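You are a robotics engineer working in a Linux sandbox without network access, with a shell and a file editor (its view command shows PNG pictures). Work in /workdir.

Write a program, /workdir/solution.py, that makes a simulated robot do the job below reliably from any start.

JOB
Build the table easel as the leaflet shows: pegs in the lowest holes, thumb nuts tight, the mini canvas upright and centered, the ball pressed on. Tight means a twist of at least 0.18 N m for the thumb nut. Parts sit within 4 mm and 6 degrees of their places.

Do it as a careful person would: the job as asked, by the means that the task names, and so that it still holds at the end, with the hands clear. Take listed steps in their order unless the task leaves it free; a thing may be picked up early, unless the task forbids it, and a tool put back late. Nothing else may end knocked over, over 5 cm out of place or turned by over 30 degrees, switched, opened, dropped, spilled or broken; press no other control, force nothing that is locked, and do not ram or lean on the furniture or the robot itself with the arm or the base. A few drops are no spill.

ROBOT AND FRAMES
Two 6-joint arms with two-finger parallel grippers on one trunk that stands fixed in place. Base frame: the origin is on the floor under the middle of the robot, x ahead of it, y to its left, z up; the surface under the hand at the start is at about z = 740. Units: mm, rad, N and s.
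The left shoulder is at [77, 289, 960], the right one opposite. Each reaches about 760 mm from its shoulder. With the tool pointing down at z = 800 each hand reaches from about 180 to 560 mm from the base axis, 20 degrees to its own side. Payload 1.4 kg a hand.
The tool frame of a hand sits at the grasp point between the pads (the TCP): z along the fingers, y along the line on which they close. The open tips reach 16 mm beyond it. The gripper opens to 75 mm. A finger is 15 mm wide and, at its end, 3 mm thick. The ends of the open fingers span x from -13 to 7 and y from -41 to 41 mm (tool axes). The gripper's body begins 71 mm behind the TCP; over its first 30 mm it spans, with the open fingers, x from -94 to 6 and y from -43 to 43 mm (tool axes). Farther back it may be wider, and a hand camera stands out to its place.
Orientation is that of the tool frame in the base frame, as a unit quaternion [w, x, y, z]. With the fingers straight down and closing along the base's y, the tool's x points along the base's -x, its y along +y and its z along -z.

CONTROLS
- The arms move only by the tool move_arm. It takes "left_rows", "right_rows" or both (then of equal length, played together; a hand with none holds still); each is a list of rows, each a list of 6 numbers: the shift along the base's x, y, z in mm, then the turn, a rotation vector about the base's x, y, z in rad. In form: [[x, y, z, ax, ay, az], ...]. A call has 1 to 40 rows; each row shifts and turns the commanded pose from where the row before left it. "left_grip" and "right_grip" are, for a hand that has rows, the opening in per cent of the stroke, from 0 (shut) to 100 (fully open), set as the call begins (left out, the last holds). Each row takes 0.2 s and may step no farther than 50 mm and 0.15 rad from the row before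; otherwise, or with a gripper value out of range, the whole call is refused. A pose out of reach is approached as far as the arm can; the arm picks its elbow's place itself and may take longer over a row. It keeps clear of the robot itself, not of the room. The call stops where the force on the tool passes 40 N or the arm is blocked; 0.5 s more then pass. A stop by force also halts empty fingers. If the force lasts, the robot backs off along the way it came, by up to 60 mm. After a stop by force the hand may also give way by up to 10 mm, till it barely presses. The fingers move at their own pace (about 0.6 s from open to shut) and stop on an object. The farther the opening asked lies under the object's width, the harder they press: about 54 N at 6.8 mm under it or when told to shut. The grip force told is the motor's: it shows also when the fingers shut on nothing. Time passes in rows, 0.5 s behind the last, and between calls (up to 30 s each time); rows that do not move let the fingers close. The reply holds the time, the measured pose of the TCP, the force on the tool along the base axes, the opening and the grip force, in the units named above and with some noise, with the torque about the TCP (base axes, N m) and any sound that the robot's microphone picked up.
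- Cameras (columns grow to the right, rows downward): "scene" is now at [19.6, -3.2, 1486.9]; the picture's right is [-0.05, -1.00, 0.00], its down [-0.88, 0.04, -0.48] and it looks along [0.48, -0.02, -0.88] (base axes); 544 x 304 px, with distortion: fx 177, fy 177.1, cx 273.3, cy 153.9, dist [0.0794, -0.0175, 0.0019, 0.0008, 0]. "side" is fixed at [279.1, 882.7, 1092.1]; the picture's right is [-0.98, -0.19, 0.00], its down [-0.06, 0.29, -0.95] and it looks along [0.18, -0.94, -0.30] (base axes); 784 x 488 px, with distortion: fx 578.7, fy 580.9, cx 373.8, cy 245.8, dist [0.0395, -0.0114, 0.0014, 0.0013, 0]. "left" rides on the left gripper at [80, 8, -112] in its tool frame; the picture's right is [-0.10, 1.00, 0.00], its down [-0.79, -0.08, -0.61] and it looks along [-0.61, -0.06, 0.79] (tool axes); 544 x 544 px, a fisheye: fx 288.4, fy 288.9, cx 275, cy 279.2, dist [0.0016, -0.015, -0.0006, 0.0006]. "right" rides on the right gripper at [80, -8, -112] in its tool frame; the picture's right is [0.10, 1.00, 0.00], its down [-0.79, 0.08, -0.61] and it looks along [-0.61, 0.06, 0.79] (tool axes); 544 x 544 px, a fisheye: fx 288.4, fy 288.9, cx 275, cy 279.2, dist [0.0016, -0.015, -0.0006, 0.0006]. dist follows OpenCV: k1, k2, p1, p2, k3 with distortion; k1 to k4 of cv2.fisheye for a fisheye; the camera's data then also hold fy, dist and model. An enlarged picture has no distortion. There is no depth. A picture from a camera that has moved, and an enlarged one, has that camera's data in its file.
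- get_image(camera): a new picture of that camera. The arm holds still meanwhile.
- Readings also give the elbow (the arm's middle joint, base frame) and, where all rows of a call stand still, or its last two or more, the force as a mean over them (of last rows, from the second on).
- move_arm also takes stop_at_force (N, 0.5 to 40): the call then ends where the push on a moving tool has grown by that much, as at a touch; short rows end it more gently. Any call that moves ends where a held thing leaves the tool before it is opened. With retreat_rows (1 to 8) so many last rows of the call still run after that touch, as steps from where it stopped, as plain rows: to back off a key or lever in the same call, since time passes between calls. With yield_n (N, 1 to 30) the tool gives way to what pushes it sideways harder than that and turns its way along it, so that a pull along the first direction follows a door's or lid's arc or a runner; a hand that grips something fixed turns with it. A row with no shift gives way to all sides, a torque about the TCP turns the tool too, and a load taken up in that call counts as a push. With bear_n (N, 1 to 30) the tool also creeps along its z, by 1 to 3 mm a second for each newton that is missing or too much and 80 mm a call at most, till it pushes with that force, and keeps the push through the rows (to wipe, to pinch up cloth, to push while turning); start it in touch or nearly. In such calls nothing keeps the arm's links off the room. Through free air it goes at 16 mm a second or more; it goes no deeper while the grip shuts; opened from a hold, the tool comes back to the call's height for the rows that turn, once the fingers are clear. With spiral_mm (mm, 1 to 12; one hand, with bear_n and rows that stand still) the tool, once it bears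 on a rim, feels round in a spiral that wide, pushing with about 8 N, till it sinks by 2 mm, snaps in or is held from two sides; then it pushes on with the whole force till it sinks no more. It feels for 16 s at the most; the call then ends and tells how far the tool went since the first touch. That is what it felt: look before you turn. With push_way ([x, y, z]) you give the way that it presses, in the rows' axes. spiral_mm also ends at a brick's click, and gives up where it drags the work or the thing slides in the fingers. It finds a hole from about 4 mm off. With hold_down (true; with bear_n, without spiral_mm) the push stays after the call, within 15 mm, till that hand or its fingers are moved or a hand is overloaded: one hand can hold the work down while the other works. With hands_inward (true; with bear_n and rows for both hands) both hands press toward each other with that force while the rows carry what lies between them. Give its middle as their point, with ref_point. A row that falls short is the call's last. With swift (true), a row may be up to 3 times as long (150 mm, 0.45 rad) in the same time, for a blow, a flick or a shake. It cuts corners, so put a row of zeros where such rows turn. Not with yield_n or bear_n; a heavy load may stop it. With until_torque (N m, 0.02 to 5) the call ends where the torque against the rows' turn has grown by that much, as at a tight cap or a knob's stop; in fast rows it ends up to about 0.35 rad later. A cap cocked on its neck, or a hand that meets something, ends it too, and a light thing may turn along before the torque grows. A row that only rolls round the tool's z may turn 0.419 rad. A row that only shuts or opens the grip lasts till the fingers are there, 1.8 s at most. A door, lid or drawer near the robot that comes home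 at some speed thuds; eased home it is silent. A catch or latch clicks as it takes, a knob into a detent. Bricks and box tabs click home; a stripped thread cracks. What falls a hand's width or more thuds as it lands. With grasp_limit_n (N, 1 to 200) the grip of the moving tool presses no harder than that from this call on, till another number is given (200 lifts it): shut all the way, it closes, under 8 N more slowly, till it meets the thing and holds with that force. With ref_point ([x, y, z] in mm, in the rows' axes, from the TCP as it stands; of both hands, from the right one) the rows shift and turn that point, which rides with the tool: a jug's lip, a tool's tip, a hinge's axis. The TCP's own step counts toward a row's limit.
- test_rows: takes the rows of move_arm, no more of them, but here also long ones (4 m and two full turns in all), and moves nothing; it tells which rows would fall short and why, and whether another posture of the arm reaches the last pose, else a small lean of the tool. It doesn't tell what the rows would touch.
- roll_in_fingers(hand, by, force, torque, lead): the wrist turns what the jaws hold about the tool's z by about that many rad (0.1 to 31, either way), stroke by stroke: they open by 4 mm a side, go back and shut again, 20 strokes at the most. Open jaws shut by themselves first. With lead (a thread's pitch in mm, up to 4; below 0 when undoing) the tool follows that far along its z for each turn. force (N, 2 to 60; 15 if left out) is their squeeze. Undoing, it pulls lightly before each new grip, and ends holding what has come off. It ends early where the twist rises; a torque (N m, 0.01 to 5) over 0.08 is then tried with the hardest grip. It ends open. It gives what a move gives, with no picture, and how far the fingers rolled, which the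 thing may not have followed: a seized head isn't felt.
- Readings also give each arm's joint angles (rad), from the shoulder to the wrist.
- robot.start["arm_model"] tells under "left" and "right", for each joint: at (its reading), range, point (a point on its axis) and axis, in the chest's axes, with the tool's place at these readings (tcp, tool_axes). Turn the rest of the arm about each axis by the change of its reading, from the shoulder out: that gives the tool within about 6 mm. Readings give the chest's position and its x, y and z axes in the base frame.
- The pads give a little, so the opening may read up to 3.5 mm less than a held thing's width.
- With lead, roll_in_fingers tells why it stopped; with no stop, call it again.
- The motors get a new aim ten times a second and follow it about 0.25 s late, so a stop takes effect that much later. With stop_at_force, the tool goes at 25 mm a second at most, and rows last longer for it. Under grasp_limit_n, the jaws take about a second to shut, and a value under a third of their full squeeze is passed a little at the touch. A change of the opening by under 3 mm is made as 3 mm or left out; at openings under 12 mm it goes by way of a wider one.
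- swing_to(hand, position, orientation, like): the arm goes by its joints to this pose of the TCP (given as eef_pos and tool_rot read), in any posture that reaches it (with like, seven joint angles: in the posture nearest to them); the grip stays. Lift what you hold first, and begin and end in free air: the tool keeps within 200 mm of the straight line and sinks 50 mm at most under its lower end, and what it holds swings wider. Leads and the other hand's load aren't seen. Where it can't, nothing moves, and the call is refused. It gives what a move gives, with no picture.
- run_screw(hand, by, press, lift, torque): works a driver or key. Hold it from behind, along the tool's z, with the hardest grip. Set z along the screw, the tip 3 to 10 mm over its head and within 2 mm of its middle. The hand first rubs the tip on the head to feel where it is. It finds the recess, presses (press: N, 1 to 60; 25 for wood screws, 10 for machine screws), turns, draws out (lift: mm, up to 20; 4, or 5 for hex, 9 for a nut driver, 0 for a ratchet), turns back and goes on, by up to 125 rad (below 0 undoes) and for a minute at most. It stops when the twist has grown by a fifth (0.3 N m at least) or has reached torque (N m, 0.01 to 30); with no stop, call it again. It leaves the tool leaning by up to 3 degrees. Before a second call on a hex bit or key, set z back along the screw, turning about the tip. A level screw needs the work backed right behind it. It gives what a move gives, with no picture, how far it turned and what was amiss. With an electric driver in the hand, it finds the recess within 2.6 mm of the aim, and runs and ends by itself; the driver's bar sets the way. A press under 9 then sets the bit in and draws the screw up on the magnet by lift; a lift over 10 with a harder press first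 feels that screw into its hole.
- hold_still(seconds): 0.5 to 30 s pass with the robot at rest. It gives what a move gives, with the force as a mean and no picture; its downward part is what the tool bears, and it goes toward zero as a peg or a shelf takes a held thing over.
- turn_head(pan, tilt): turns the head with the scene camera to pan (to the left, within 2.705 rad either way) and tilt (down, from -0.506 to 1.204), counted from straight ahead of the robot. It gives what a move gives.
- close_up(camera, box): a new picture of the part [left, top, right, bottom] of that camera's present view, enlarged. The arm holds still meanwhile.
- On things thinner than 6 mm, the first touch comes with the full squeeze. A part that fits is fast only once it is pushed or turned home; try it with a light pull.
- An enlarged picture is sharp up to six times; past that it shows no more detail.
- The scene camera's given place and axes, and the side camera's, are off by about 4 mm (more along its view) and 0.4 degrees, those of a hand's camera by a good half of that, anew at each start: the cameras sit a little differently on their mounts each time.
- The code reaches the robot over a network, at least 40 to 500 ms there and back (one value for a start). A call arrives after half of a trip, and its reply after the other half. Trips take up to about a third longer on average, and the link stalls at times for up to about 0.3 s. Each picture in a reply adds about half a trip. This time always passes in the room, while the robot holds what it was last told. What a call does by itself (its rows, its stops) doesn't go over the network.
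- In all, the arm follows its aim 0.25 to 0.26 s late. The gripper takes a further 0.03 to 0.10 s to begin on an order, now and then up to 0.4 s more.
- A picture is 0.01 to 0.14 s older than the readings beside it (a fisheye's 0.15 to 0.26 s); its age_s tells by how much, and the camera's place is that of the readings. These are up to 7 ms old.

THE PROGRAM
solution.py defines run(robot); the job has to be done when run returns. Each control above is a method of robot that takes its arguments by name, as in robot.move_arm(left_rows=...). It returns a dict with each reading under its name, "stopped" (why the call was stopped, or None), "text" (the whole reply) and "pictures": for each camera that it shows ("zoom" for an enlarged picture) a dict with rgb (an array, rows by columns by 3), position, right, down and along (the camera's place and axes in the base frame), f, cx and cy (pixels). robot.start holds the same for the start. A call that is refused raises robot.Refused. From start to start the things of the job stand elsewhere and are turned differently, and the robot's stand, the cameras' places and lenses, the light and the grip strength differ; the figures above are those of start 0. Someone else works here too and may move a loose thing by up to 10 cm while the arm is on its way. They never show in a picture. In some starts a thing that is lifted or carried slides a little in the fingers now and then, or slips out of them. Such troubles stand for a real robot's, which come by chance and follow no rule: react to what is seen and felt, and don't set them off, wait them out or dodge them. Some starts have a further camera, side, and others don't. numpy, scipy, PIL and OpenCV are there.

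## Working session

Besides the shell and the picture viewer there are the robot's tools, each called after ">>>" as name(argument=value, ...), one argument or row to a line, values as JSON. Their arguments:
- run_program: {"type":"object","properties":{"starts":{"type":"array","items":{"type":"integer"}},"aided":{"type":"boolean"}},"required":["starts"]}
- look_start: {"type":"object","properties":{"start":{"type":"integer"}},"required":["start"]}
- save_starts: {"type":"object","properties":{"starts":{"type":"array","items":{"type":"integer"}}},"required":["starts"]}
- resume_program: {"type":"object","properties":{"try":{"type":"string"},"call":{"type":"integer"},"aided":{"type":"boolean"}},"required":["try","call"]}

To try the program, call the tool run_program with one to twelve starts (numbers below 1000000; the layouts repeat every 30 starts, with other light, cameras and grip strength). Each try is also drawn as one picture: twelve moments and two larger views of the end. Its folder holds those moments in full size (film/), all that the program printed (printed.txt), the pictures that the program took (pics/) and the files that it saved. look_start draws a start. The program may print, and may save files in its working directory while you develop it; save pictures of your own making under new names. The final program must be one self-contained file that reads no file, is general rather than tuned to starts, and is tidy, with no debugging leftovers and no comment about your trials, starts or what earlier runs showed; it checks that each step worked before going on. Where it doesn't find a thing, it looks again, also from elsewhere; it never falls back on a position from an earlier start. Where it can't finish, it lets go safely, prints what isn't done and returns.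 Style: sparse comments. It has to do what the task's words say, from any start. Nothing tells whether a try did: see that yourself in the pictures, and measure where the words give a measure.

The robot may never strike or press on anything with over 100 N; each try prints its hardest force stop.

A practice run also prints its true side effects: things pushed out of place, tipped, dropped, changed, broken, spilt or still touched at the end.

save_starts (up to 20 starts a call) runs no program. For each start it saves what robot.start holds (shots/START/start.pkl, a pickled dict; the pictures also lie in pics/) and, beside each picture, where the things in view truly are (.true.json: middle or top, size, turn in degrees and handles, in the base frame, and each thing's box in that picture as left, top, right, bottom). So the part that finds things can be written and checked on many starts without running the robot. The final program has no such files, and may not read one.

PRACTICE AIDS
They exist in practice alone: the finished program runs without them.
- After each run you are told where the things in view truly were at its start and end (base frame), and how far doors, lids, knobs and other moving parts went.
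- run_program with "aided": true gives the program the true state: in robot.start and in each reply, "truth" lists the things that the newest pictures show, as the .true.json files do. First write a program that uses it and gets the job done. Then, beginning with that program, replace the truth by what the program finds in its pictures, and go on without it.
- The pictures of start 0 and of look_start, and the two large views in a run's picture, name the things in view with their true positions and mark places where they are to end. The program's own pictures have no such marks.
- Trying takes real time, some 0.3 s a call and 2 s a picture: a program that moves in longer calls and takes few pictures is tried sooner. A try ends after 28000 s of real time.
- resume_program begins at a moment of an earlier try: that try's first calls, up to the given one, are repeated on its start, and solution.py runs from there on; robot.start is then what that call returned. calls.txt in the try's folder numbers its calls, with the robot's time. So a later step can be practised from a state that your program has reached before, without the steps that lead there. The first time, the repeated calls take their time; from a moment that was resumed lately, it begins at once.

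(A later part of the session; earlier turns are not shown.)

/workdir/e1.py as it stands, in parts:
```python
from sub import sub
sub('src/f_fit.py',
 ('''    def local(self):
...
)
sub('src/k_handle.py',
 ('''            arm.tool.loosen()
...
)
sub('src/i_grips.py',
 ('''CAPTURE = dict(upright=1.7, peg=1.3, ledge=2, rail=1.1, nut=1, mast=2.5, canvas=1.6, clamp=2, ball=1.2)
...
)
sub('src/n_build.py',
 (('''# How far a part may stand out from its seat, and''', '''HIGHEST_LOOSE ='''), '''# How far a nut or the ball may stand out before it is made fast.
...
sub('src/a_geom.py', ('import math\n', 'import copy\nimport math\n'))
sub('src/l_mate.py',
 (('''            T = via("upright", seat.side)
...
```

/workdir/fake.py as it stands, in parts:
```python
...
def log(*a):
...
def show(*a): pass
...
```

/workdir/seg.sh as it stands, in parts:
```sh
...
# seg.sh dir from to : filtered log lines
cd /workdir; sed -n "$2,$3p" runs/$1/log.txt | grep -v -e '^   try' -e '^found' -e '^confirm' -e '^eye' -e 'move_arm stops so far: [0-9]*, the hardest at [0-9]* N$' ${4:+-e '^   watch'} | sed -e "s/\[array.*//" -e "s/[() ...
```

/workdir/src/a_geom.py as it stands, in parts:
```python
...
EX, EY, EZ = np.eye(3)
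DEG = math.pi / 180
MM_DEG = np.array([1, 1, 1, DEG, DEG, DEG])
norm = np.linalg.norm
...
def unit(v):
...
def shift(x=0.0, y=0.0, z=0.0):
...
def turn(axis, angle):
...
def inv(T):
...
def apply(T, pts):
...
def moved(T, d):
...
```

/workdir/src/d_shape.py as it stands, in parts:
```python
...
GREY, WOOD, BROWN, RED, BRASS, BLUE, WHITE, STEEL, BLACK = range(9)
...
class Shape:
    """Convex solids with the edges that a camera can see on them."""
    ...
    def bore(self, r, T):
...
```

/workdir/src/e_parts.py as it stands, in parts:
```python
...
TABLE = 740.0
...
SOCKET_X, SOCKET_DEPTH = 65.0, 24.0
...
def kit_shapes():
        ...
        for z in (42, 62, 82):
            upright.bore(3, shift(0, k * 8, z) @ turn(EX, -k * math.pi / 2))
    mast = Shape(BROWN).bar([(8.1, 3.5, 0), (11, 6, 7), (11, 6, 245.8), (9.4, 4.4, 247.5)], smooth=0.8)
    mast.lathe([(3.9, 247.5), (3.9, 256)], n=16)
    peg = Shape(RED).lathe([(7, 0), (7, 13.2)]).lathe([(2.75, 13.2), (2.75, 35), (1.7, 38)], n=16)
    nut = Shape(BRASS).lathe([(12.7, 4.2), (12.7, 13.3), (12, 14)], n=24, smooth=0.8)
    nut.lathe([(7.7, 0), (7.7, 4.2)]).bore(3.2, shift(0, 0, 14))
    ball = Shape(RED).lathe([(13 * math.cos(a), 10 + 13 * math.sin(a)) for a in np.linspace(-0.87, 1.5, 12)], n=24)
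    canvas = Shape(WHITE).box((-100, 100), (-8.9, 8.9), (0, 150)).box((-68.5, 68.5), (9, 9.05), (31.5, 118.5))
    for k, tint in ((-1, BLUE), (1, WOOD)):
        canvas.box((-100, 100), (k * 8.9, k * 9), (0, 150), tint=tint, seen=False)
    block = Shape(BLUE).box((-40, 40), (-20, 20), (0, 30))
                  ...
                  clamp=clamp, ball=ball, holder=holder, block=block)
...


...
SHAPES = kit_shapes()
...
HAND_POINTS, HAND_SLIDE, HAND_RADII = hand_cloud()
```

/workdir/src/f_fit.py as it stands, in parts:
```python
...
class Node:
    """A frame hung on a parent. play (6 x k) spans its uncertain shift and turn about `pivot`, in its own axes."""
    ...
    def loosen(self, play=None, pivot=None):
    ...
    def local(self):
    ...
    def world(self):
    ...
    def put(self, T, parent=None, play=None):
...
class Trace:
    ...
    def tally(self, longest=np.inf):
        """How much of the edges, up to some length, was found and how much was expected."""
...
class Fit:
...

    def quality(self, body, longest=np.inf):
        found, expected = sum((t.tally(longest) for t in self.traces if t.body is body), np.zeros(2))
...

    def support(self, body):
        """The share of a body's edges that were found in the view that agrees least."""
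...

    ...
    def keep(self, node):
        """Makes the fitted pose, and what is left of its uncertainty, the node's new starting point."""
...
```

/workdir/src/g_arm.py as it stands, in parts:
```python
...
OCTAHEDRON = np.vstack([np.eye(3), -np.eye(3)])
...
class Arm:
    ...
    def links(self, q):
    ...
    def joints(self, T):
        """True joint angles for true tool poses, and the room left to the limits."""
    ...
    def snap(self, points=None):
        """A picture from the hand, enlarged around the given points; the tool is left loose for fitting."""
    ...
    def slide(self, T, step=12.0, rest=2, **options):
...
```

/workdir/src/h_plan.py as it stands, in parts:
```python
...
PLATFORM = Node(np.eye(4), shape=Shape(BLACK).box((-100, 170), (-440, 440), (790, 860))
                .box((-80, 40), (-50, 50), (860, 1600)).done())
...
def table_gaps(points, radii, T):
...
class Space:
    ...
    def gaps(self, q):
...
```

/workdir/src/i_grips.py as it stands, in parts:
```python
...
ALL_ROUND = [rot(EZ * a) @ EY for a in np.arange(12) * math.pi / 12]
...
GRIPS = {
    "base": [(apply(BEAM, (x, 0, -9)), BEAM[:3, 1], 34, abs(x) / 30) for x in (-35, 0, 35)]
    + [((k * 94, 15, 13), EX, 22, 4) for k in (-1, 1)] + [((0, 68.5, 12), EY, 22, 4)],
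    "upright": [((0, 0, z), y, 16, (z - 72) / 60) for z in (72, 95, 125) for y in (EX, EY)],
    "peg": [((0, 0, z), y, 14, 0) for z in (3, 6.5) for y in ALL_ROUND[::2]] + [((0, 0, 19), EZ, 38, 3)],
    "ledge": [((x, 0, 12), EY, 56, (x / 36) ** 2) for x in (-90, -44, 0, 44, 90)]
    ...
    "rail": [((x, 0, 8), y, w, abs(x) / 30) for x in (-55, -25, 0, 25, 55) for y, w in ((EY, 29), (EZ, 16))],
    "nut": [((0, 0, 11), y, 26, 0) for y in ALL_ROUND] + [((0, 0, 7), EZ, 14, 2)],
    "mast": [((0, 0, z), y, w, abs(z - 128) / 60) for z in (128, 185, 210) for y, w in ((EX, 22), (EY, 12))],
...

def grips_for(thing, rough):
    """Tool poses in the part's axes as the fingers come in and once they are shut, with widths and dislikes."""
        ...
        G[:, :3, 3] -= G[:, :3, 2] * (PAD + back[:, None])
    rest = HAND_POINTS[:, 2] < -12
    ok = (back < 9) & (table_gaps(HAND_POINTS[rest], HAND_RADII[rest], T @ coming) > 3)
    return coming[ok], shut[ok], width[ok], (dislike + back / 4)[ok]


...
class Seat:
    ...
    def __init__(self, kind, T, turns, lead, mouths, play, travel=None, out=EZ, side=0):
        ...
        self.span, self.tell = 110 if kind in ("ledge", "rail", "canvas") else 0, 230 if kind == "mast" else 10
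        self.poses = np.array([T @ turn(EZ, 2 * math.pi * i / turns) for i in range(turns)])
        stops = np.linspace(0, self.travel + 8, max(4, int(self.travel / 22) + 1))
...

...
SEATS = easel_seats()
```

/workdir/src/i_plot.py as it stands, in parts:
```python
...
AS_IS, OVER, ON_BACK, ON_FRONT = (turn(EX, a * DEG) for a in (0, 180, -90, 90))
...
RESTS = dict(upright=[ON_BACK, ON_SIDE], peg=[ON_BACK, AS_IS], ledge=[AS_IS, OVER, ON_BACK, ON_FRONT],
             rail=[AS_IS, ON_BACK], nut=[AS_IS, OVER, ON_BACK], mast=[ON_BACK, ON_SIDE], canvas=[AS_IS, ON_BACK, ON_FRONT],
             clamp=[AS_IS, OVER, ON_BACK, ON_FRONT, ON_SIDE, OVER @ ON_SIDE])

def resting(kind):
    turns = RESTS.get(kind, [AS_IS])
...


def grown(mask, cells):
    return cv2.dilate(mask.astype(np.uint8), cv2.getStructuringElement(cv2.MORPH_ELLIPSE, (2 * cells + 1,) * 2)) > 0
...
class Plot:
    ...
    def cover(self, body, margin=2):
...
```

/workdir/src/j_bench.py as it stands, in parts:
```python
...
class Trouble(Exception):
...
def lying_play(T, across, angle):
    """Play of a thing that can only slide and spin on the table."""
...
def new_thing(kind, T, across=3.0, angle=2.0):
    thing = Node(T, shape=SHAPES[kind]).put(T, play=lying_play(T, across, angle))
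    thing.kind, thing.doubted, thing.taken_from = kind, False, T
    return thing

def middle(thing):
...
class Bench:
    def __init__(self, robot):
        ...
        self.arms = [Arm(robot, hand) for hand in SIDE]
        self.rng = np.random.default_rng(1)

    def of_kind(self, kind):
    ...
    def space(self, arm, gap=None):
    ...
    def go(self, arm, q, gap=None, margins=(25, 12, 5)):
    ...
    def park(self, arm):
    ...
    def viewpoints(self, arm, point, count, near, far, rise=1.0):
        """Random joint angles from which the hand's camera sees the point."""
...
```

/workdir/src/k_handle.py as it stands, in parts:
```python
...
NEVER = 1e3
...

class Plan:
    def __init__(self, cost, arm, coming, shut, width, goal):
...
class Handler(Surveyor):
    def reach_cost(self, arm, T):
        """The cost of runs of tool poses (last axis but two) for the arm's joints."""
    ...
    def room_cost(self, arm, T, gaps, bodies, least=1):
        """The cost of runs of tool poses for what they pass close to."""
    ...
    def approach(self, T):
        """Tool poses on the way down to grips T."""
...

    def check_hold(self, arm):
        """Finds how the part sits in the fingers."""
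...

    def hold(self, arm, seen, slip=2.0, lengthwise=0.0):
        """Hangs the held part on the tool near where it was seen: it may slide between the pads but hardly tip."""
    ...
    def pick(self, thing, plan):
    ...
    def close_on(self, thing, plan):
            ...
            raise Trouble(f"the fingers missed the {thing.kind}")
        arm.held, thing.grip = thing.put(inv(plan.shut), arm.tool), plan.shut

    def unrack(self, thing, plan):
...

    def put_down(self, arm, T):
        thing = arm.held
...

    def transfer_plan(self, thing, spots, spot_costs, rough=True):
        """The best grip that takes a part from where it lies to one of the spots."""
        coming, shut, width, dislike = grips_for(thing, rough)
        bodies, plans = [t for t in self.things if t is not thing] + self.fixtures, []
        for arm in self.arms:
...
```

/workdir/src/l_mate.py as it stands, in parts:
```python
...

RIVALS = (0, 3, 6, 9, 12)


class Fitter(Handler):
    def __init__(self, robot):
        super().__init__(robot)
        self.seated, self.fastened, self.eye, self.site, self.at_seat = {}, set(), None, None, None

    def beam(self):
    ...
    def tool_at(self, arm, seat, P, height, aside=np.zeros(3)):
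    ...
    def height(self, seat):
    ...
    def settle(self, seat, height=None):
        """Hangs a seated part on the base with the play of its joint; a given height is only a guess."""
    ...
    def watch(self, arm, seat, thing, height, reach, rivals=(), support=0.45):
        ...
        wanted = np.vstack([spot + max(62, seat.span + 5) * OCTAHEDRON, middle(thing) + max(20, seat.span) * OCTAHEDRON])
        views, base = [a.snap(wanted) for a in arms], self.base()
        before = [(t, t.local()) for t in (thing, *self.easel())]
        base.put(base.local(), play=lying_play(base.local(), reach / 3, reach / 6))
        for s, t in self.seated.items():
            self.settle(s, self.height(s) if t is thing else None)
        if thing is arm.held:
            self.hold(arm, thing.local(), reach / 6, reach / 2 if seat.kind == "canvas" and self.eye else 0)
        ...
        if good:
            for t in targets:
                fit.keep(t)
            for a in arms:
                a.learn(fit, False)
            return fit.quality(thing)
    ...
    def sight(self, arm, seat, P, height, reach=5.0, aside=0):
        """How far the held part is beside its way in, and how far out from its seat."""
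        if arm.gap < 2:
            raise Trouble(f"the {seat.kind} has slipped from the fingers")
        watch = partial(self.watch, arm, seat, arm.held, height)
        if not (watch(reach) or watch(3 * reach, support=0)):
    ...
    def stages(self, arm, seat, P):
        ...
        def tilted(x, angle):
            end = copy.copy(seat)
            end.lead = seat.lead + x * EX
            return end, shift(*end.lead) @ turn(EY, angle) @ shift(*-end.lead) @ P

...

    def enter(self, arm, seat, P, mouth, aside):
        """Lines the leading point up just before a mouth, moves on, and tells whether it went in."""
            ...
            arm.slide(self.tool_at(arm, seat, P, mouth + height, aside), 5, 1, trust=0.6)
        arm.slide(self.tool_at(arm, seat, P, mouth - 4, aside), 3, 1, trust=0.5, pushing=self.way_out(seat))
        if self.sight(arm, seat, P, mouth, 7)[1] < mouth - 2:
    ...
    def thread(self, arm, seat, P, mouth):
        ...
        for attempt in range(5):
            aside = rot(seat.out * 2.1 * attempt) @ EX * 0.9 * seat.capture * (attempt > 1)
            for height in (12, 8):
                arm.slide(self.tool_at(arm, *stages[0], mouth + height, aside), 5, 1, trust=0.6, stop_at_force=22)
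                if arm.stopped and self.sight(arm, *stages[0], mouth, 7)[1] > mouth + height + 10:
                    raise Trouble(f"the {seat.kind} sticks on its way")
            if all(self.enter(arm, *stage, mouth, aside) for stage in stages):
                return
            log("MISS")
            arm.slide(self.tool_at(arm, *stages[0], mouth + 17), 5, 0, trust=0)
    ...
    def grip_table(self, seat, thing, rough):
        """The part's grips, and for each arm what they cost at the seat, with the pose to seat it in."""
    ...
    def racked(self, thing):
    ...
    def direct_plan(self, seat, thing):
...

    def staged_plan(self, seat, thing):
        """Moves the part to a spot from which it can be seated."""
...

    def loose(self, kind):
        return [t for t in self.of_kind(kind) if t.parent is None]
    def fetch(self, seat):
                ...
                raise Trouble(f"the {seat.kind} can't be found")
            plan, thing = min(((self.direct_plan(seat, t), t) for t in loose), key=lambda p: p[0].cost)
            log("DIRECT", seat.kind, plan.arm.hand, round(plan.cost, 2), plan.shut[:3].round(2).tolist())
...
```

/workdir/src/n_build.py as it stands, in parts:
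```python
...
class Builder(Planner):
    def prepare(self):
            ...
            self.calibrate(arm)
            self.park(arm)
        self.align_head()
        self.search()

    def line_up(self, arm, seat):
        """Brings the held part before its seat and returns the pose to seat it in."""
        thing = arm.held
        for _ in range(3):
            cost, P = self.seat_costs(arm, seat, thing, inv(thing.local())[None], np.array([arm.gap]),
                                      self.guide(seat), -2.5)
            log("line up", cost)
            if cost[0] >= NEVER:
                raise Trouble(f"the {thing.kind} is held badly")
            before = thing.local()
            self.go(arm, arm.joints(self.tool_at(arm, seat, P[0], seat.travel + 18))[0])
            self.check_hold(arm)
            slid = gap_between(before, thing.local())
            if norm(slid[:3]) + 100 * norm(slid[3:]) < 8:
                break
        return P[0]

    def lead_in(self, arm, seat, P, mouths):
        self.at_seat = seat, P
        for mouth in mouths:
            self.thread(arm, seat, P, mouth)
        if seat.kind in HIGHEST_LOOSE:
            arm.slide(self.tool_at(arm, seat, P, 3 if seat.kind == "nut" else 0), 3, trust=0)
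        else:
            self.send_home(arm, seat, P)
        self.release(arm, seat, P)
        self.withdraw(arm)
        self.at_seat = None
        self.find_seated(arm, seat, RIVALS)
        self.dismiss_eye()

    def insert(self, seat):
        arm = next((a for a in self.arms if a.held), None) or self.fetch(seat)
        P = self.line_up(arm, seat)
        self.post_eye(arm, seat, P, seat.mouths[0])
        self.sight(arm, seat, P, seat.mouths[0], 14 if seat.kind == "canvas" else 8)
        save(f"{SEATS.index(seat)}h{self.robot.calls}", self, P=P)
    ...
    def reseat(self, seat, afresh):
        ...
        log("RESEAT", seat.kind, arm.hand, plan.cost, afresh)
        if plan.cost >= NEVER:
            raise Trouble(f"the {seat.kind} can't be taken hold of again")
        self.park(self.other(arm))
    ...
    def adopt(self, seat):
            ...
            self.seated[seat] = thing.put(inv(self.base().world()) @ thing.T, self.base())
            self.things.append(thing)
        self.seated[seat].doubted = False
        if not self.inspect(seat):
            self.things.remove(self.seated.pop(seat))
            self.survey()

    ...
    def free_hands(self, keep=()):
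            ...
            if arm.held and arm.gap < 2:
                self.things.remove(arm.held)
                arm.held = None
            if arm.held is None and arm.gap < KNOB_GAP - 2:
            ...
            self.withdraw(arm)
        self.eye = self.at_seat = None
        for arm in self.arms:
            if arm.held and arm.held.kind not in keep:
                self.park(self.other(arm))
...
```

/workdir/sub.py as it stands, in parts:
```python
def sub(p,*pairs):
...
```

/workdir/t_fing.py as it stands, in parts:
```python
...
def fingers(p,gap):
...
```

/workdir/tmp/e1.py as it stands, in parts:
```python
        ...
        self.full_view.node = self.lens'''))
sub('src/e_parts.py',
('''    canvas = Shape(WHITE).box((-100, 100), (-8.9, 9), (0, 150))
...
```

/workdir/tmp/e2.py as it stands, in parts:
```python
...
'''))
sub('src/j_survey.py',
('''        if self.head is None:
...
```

View /workdir/tmp/a.png

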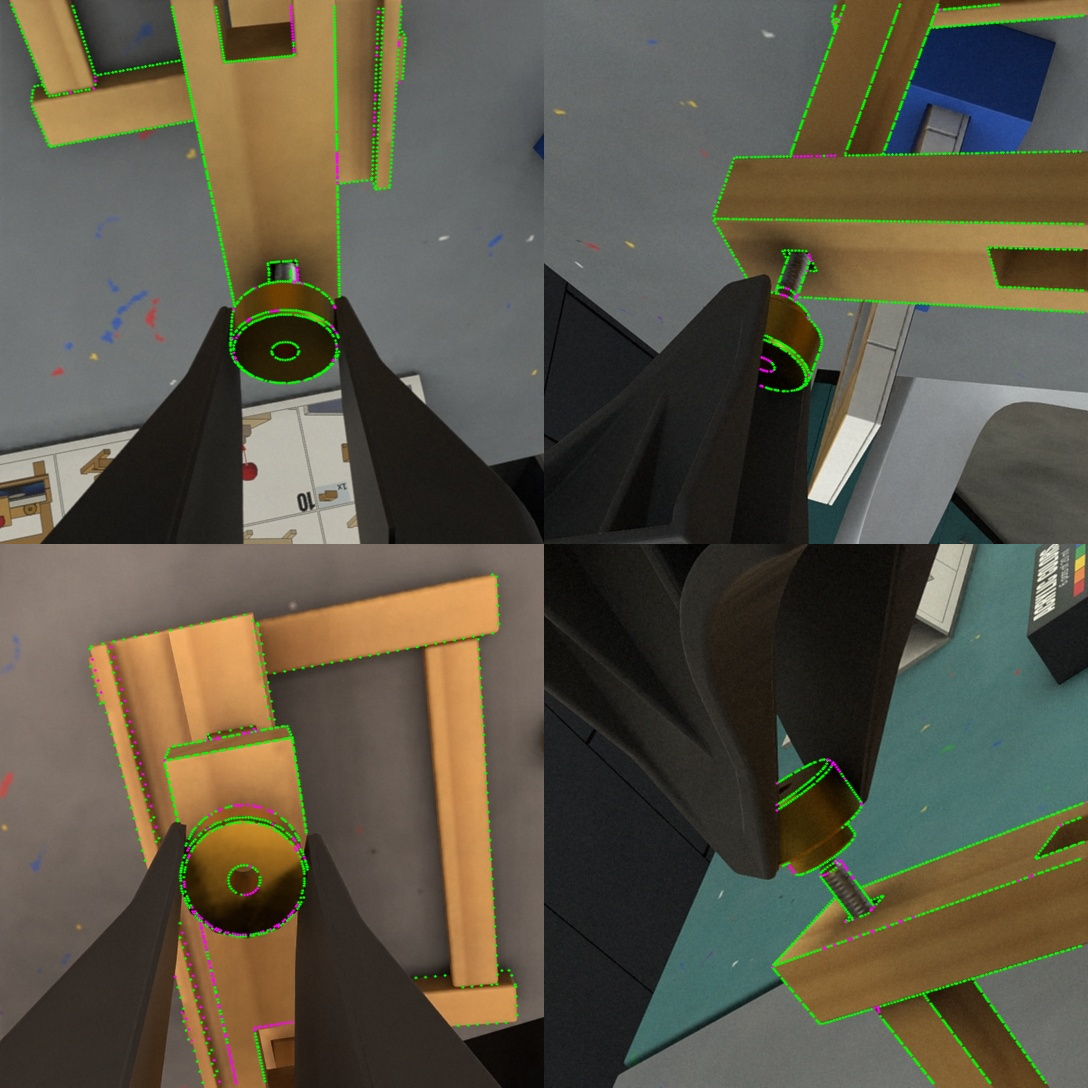

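```bash
cd /workdir && cat > e3.py <<'EOF'
from sub import sub
sub('src/i_grips.py',
 ('''        self.poses = np.array([T @ turn''', '''        self.details = (-SOCKET_X, SOCKET_X) if kind == "rail" else ()
        self.poses = np.array([T @ turn'''))
sub('src/l_mate.py',
 ('''        self.seated, self.fastened, self.eye, self.site, self.at_seat = {}, set(), None, None, None
''', '''        self.seated, self.fastened, self.steady = {}, set(), set()
        self.eye = self.site = self.at_seat = None
'''),
 ('''        views, base = [a.snap(wanted) for a in arms], self.base()
''', '''        details = [spot + x * self.beam()[:3, 0] + 45 * OCTAHEDRON for x in seat.details]
        views, base = [a.snap(points) for a in arms for points in (wanted, *details)], self.base()
'''),
 ('''            self.settle(s, self.height(s) if t is thing else None)
''', '''            if s in self.steady:
                t.loosen()
            else:
                self.settle(s, self.height(s) if t is thing else None)
'''),
 ('''            for t in targets:
                fit.keep(t)
''', '''            for t in targets:
                if t.x.size:
                    fit.keep(t)
'''),
 ('''        if arm.gap < 2:
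            raise Trouble(f"the {seat.kind} has slipped from the fingers")
''', '''        if not holds(arm):
            raise Trouble(f"the {seat.kind} has slipped")
'''),
 ('''            end.lead = seat.lead + x * EX
''', '''            end.lead, end.side, end.details = seat.lead + x * EX, int(x > 0), (0,)
'''),
 ('''    def enter(self''', '''    def size_up(self, arm, seat, P):
        """Holds the rail aside, so that the camera above it sees the studs; they stay so till they are touched."""
        runs = np.array([[self.tool_at(arm, seat, P, seat.travel + 17, y * s * EY) for s in (0, 0.5, 1)] for y in (-55, 55)])
        q, room = arm.joints(runs)
        clear = np.minimum(200 * room, self.space(arm).gaps(q.reshape(-1, 6)).reshape(room.shape))[:, 1:].min(1)
        log("SIZE UP", clear)
        if clear.max() > 6:
            arm.slide(runs[clear.argmax(), 2])
            self.sight(arm, seat, P, seat.mouths[0])
            self.steady = set(self.seated)
            arm.slide(runs[0, 0])

    def enter(self'''),
 ('''        arm.slide(self.tool_at(arm, seat, P, mouth - 4, aside), 3, 1''', '''        self.steady.discard(SEATS[seat.side])
        arm.slide(self.tool_at(arm, seat, P, mouth - 4, aside), 3, 1'''),
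 ('''(attempt > 1)
''', '''(attempt > 1)
            if seat.kind == "rail":
                self.size_up(arm, seat, P)
'''),
 ('''            if all(self.enter(arm, *stage, mouth, aside) for stage in stages):
                return
''', '''            entered = all(self.enter(arm, *stage, mouth, aside) for stage in stages)
            self.steady.clear()
            if entered:
                return
'''),
 (('''    def staged_plan(''', '''    def loose('''),
  '''    def staged_plan(self, seat, thing, rest=None):
        """Moves the part to a spot from which it can be seated, turning it over if another rest is given."""
        spots, crowding = self.spots(thing, rest)
        onward = np.full(len(spots), NEVER)
        lying = thing if rest is None else new_thing(thing.kind, rest)
        for arm, coming, shut, width, cost, _ in self.grip_table(seat, lying, False):
            g = np.argsort(cost)[:30]
            total = cost[g] + self.reach_cost(arm, self.approach(spots[:, None] @ coming[g]))
            s = np.argsort(total.min(1))[:120]
            best = g[total[s].argmin(1)]
            bodies = [t for t in self.things if t is not thing] + self.fixtures
            room = self.room_cost(arm, self.approach(spots[s] @ coming[best]), np.minimum(75, width[best] + 15), bodies)
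            onward[s] = np.minimum(onward[s], total[s].min(1) + room)
        good = np.argsort(onward + crowding)[:60]
        return self.transfer_plan(thing, spots[good], (onward + crowding)[good])

'''),
)
sub('src/k_handle.py',
 ('''class Plan:''', '''def holds(arm):
    return abs(arm.gap + 1 - arm.held.width) < 3.5


class Plan:'''),
 (('''    def check_hold(''', '''    def hold('''),
  '''    def find_hold(self, arm):
        """Finds how the part sits in the fingers, and tells whether it could be made out."""
        thing, before = arm.held, arm.held.local()
        if arm.gap < 2:
            raise Trouble(f"the {thing.kind} has slipped from the fingers")
        if holds(arm):
            view = arm.snap(apply(arm.T, (10, 0, 10) + min(thing.shape.radius + 25, 110) * OCTAHEDRON))
            arm.tool.loosen()
            for slip in (2, 7, 16):
                self.hold(arm, before, slip)
                self.fit(arm, [view], [thing], 3 * slip, 2)
                fit = self.fit(arm, [view], [thing], 3, 2)
                log("hold", thing.kind, round(fit.quality(thing), 2), thing.play @ thing.x / MM_DEG, arm.gap)
                if fit.quality(thing) > 0.72 - 0.012 * slip:
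                    fit.keep(thing)
                    return True
            show(fit, [view])
            thing.put(before, arm.tool)
        return False

    def check_hold(self, arm):
        if not self.find_hold(arm):
            raise Trouble(f"the {arm.held.kind} isn't in the fingers as it should be")

'''),
 ('''        self.check_hold(arm)
        self.failed_grips.pop()''', '''        if self.find_hold(arm):
            self.failed_grips.pop()'''),
 ('''        arm.held, thing.grip = thing.put(inv(plan.shut), arm.tool), plan.shut
''', '''        arm.held, thing.grip, thing.width = thing.put(inv(plan.shut), arm.tool), plan.shut, plan.width
'''),
 ('''        self.check_hold(arm)
        arm.slide(moved(T, 6 * EZ) @ inv(thing.local()), rest=0, trust=0.4)
''', '''        thing.doubted = not self.find_hold(arm)
        if not thing.doubted:
            arm.slide(moved(T, 6 * EZ) @ inv(thing.local()), rest=0, trust=0.4)
'''),
)
sub('src/n_build.py', ('''        self.eye = self.at_seat = None
''', '''        self.eye = self.at_seat = None
        self.steady.clear()
'''))
EOF
python e3.py && ./build.sh x10.py xall.py && cat fake.py | head -20 && cat > t_pitch.py <<'EOF'
exec(open('/workdir/off.py').read())
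for kind in ('peg','nut','clamp','ball','rail','ledge'):
    for i,T in enumerate(resting(kind)):
        t=new_thing(kind,T)
        c,s,w,d=grips_for(t,True)
        W=T@s
        k=np.isclose(c,s).all((1,2))
        p=np.arctan2(-W[:,2,0],-W[:,2,2])/DEG
        print(kind,i,{int(x):(p[k&(w==x)].min().round(),p[k&(w==x)].max().round()) for x in np.unique(w)})
EOF
python t_pitch.py | sed 's/np.float64//g'
```

```text
2747 solution.py
exec(open('/workdir/lib.py').read())
VERB=[False]
def log(*a):
    if VERB[0]: print(*a)
def show(*a): pass
class FakeRobot:
    class Refused(Exception): pass
    def __init__(self,s):
        self.start=pickle.load(open(f'/workdir/shots/{s}/start.pkl','rb')); self.r={k:v for k,v in self.start.items() if k!='pictures'}; self.r['stopped']=None
        self.T={h:from_reading(self.start[h+'_eef_pos'],self.start[h+'_tool_rot']) for h in SIDE}; self.t=0
    def move_arm(self,**kw):
        for h in SIDE:
            for row in kw.get(h+'_rows',[]): self.T[h]=stepped(self.T[h],np.array(row)); self.t+=.2
            if h+'_grip' in kw: self.r[h+'_finger_gap']=kw[h+'_grip']*.75
            q=Rotation.from_matrix(self.T[h][:3,:3]).as_quat(); self.r[h+'_eef_pos']=self.T[h][:3,3]; self.r[h+'_tool_rot']=[q[3],*q[:3]]
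        self.t+=.8
        return dict(self.r)
def fake(s,cls,seed=0):
    b=cls(FakeRobot(s)); rng=np.random.default_rng(seed*100+s)
    b.things=[new_thing(NAMES[t['name']],truth_pose(t),1,1) for t in layout(s)]
peg 0 {14: ((-30.0), (50.0)), 38: ((-30.0), (50.0))}
peg 1 {14: ((-30.0), (50.0))}
nut 0 {26: ((-30.0), (50.0))}
nut 1 {26: ((-15.0), (15.0))}
nut 2 {14: ((-38.0), (50.0)), 26: ((-38.0), (50.0))}
clamp 0 {50: ((-38.0), (52.0)), 58: ((-38.0), (52.0))}
clamp 1 {50: ((-30.0), (50.0)), 58: ((-30.0), (50.0))}
clamp 2 {20: ((-50.0), (60.0)), 50: ((-55.0), (60.0))}
clamp 3 {20: ((-38.0), (52.0)), 50: ((-55.0), (60.0))}
clamp 4 {20: ((-41.0), (55.0)), 58: ((-52.0), (60.0))}
clamp 5 {20: ((-41.0), (55.0)), 58: ((-52.0), (60.0))}
ball 0 {26: ((-30.0), (50.0))}
rail 0 {29: ((-30.0), (50.0))}
rail 1 {16: ((-38.0), (50.0))}
ledge 0 {56: ((-30.0), (50.0))}
ledge 1 {56: ((-30.0), (50.0))}
ledge 2 {20: ((-38.0), (50.0))}
ledge 3 {20: ((-52.0), (60.0))}
```

```bash
cd /workdir && cat > e4.py <<'EOF'
from sub import sub
sub('src/e_parts.py', ('''    canvas = Shape(WHITE)''', '''    ball.bore(4, turn(EX, math.pi))
    canvas = Shape(WHITE)'''))
sub('src/f_fit.py',
 (('''    def quality(self, body''', '''    def support('''), '''    def tally(self, body, longest=np.inf):
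        return sum((t.tally(longest) for t in self.traces if t.body is body), np.zeros(2))

    def quality(self, body, longest=np.inf):
        found, expected = self.tally(body, longest)
        return found / (expected + 8)

'''))
sub('src/i_grips.py',
 ('''"nut": [((0, 0, 11), y, 26, 0) for y in ALL_ROUND] + [''', '''"nut": [((0, 0, z), y, 26, (11 - z) / 2) for z in (7, 11) for y in ALL_ROUND] + ['''),
 ('''    rest = HAND_POINTS[:, 2] < -12
    ok = (back < 9) & (table_gaps(HAND_POINTS[rest], HAND_RADII[rest], T @ coming) > 3)
''', '''    ok = (back < 9) & clears_table(T @ coming)
'''),
 ('''def grips_for(''', '''def clears_table(T):
    behind_tips = HAND_POINTS[:, 2] < -12
    return table_gaps(HAND_POINTS[behind_tips], HAND_RADII[behind_tips], T) > 3


def grips_for('''))
sub('src/i_plot.py',
 (('''def resting(kind)''', '''def grown('''), '''def on_table(kind, T):
    shape = SHAPES[kind]
    return moved(T, (*-apply(T, shape.centre)[:2], TABLE - apply(T, shape.verts)[:, 2].min()))


def resting(kind):
    return [shift(z=TABLE)] if kind == "base" else [on_table(kind, R) for R in RESTS.get(kind, [AS_IS])]


'''))
sub('src/j_bench.py',
 ('''    thing.kind, thing.doubted, thing.taken_from = kind, False, T
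''', '''    thing.kind, thing.doubted, thing.fallen, thing.taken_from = kind, False, False, T
'''),
 ('''        self.rng = np.random.default_rng(1)
''', '''        self.rng, self.dropped = np.random.default_rng(1), set()
'''))
sub('src/j_survey.py',
 ('''                self.things.append(thing)
                plot.cover(thing)
''', '''                thing.fallen = kind in self.dropped
                self.things.append(thing)
                plot.cover(thing)
'''),
 ('''            self.park(arm)


def in_view''', '''            self.park(arm)

    def new_side(self, thing, sides):
        """Takes a hand's camera to where it sees a thing from as far as may be from the sides so far, and adds that."""
        centre, others, options = middle(thing), [t for t in self.things if t is not thing] + [PLATFORM], []
        for arm in self.arms:
            self.park(arm)
        for arm in self.arms:
            q = self.viewpoints(arm, centre, 1500, 150, 230, 1.2)[:200]
            for qi in q[self.space(arm).gaps(q) > 25] if len(q) else []:
                T = arm.links(qi)[2]
                if in_view(T @ arm.lens.T, centre + 12 * OCTAHEDRON, others + [Node(T, shape=arm.fingers.shape)], 0.7).all():
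                    side = unit((T @ arm.lens.T)[:3, 3] - centre)
                    options.append((norm(side - sides, axis=1).min(), arm, qi, side))
        if not options:
            raise Trouble(f"no camera gets a view of the {thing.kind}")
        _, arm, q, side = max(options, key=lambda o: o[0])
        self.go(arm, q)
        sides.append(side)
        return arm

    def examine(self, thing):
        """Looks from several sides at a small part that has fallen, to tell how it has come to rest."""
        kind, sides, evidence, poses = thing.kind, [-EZ], [], []
        rests = resting(kind) + [on_table(kind, turn(EX, a * DEG)) for a in range(60, 181, 30) if kind == "ball"]
        rivals = [turn(EZ, a * DEG) @ T for T in rests for a in range(0, 360, 30)]
        for _ in range(4 if kind == "ball" else 2):
            arm, centre = self.new_side(thing, sides), middle(thing)
            view, tallies = arm.snap(centre + (thing.shape.radius + 25) * OCTAHEDRON), []
            poses.append([])
            for T in rivals:
                arm.loosen()
                rolling = np.kron(np.eye(2), T[:3, :3].T)[:, 3:5] * 10 * DEG * (kind == "ball")
                thing.put(moved(T, centre * (1, 1, 0)), play=np.c_[lying_play(T, 5, 12), rolling])
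                self.fit(arm, [view], [thing], 14, 2)
                tallies.append(self.fit(arm, [view], [thing], 4, 2).tally(thing))
                poses[-1].append(thing.world())
            found, expected = np.transpose(tallies)
            evidence.append((2 * found - expected) / (found.max() + 8))
            best = np.argmax(np.mean(evidence, 0) + 0.02 * (np.arange(len(rivals)) < 12))
            log("examine", kind, sides[-1], best, np.reshape(evidence[-1], (-1, 12)).max(1), np.mean(evidence, 0).reshape(-1, 12).max(1))
            thing.put(poses[-1][best])
            if evidence[-1].max() < 0.3:
                thing.doubted = True
                raise Trouble(f"the {kind} isn't where it was")
        T = max(zip(evidence, poses), key=lambda e: e[0][best] - e[0][:12].max())[1][best]
        T = moved(on_table(kind, T if best >= 12 or kind != "ball" else AS_IS), middle(thing) * (1, 1, 0))
        thing.put(T, play=lying_play(T, 3, 3)).fallen = False


def in_view'''))
sub('src/k_handle.py',
 ('''        thing.doubted = not self.find_hold(arm)
        if not thing.doubted:
            arm.slide(moved(T, 6 * EZ) @ inv(thing.local()), rest=0, trust=0.4)
''', '''        if self.find_hold(arm):
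            arm.slide(moved(T, 6 * EZ) @ inv(thing.local()), rest=0, trust=0.4)
        else:
            self.mistrust(thing)
'''),
 ('''    def put_down(''', '''    def mistrust(self, thing):
        thing.fallen = True
        self.dropped.add(thing.kind)

    def put_down('''),
 ('''        coming, shut, width, dislike = grips_for(thing, rough)
        bodies, plans =''', '''        grips = grips_for(thing, True)
        usable = clears_table(spots[0] @ grips[1]) & (np.abs((spots[0] @ grips[1])[:, 2, 1]) < 0.31)
        if not usable.any():
            return None
        coming, shut, width, dislike = (values[usable] for values in grips)
        bodies, plans ='''),
 ('''spot_costs, rough=True):''', '''spot_costs):'''))
sub('src/l_mate.py',
 ('''    def staged_plan(self, seat, thing, rest=None):
        """Moves the part to a spot from which it can be seated, turning it over if another rest is given."""
''', '''    def staged_plan(self, seat, thing, rest=None, short=np.eye(4)):
        """Moves the part to a spot from which it can be seated, as it lies or to just short of another rest."""
'''),
 ('''        return self.transfer_plan(thing, spots[good], (onward + crowding)[good])
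''', '''        return self.transfer_plan(thing, spots[good] @ short, (onward + crowding)[good])

    def tumble_plans(self, seat, thing):
        """Plans that lay a fallen part on another side; the hand can't turn quite so far, so it tips the last bit."""
        T = thing.world()
        for axis in np.unique([y for _, y, _, _ in GRIPS[thing.kind] if abs(T[2, :3] @ y) < 0.14], axis=0):
            for k in (-1, 1):
                rest, landing = (on_table(thing.kind, T @ turn(axis, k * a * DEG)) for a in (90, 77.5))
                if apply(rest, thing.shape.centre)[2] < TABLE + 32:
                    yield self.staged_plan(seat, thing, rest, inv(rest) @ landing)
'''),
 (('''            plan, thing = min(((self.direct_plan''', '''            if plan.cost >= NEVER:
                break'''), '''            for thing in loose:
                if thing.fallen and thing.kind in SMALL:
                    self.examine(thing)
            plan, thing = min(((self.direct_plan(seat, t), t) for t in loose), key=lambda p: p[0].cost)
            log("DIRECT", seat.kind, plan.arm.hand, round(plan.cost, 2), plan.shut[:3].round(2).tolist())
            if plan.cost > 4 + 3 * moves and not self.racked(thing):
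                staged = [(p, t) for t in loose for p in [self.staged_plan(seat, t)] if p]
                tumbling = not staged and plan.cost >= NEVER and seat.kind in SMALL
                if tumbling:
                    staged = [(p, t) for t in loose for p in self.tumble_plans(seat, t) if p]
                first, part = min(staged, key=lambda p: p[0].cost, default=(None, None))
                log("STAGED", tumbling, first and (first.arm.hand, round(first.cost, 2), first.goal[:3, 3]))
                if first and first.cost + 2 + 3 * moves < plan.cost:
                    self.pick(part, first)
                    self.put_down(first.arm, first.goal)
                    if tumbling:
                        self.mistrust(part)
                    continue
'''),
 ('''RIVALS = (0, 3, 6, 9, 12)
''', '''RIVALS = (0, 3, 6, 9, 12)
SMALL = ("peg", "nut", "clamp", "ball")
'''))
sub('src/n_build.py',
 ('''                self.things.remove(arm.held)
''', '''                self.mistrust(arm.held)
                self.things.remove(arm.held)
'''),
 ('''            self.things.remove(self.seated.pop(seat))
''', '''            self.mistrust(self.seated[seat])
            self.things.remove(self.seated.pop(seat))
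'''))
EOF
python e4.py && grep -n "transfer_plan(" src/*.py && ./build.sh x10.py xall.py; cat lib.py | head; python t_pitch.py | sed 's/np.float64//g' | grep nut; grep -h "SAVED \(6\|7\|10\|11\) " runs/039_start{1,16}/log.txt
```

```text
src/k_handle.py:288:    def transfer_plan(self, thing, spots, spot_costs):
src/l_mate.py:314:        return self.transfer_plan(thing, spots[good] @ short, (onward + crowding)[good])
src/m_site.py:95:        self.carry(thing, self.transfer_plan(thing, spots[best], cost[best]))
src/m_site.py:116:            plan = self.transfer_plan(base, self.site[None], np.zeros(1))
src/m_site.py:123:                halfway = self.transfer_plan(base, spots, cost + np.abs(gap_between(spots, self.site)[:, 5]))
2836 solution.py
import glob,pickle,json,time,sys,os
for _f in sorted(glob.glob('/workdir/src/[a-y]_*.py')): exec(compile(open(_f).read(),_f,'exec'))
np.set_printoptions(precision=2,suppress=True,linewidth=170)
NAMES={'easel base':'base','easel upright':'upright','ledge peg':'peg','canvas ledge':'ledge','cross rail':'rail','thumb nut':'nut','easel mast':'mast','mini canvas':'canvas','canvas clamp':'clamp','mast ball':'ball','canvas holder':'holder','peg holder':'block'}
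def truth_pose(t):
    T=pose(t['centre'],rot(EZ*t['yaw']*DEG)@rot(EX*t['tilt']*DEG))
    if t['name']=='mini canvas': return T@turn(EX,-math.pi/2)@shift(0,0,-75)
    if t['name']=='ledge peg': T=T@turn(EX,math.pi)
    return T@shift(0,0,-t['size'][2]/2)
def overlay(fit,view,scale=1):
nut 0 {26: ((-30.0), (50.0))}
nut 1 {26: ((-30.0), (50.0))}
nut 2 {14: ((-38.0), (50.0)), 26: ((-38.0), (50.0))}
SAVED 6 call 358
SAVED 7 call 433
SAVED 10 call 610
SAVED 11 call 670
SAVED 6 call 386
SAVED 7 call 458
SAVED 10 call 626
SAVED 11 call 667
```

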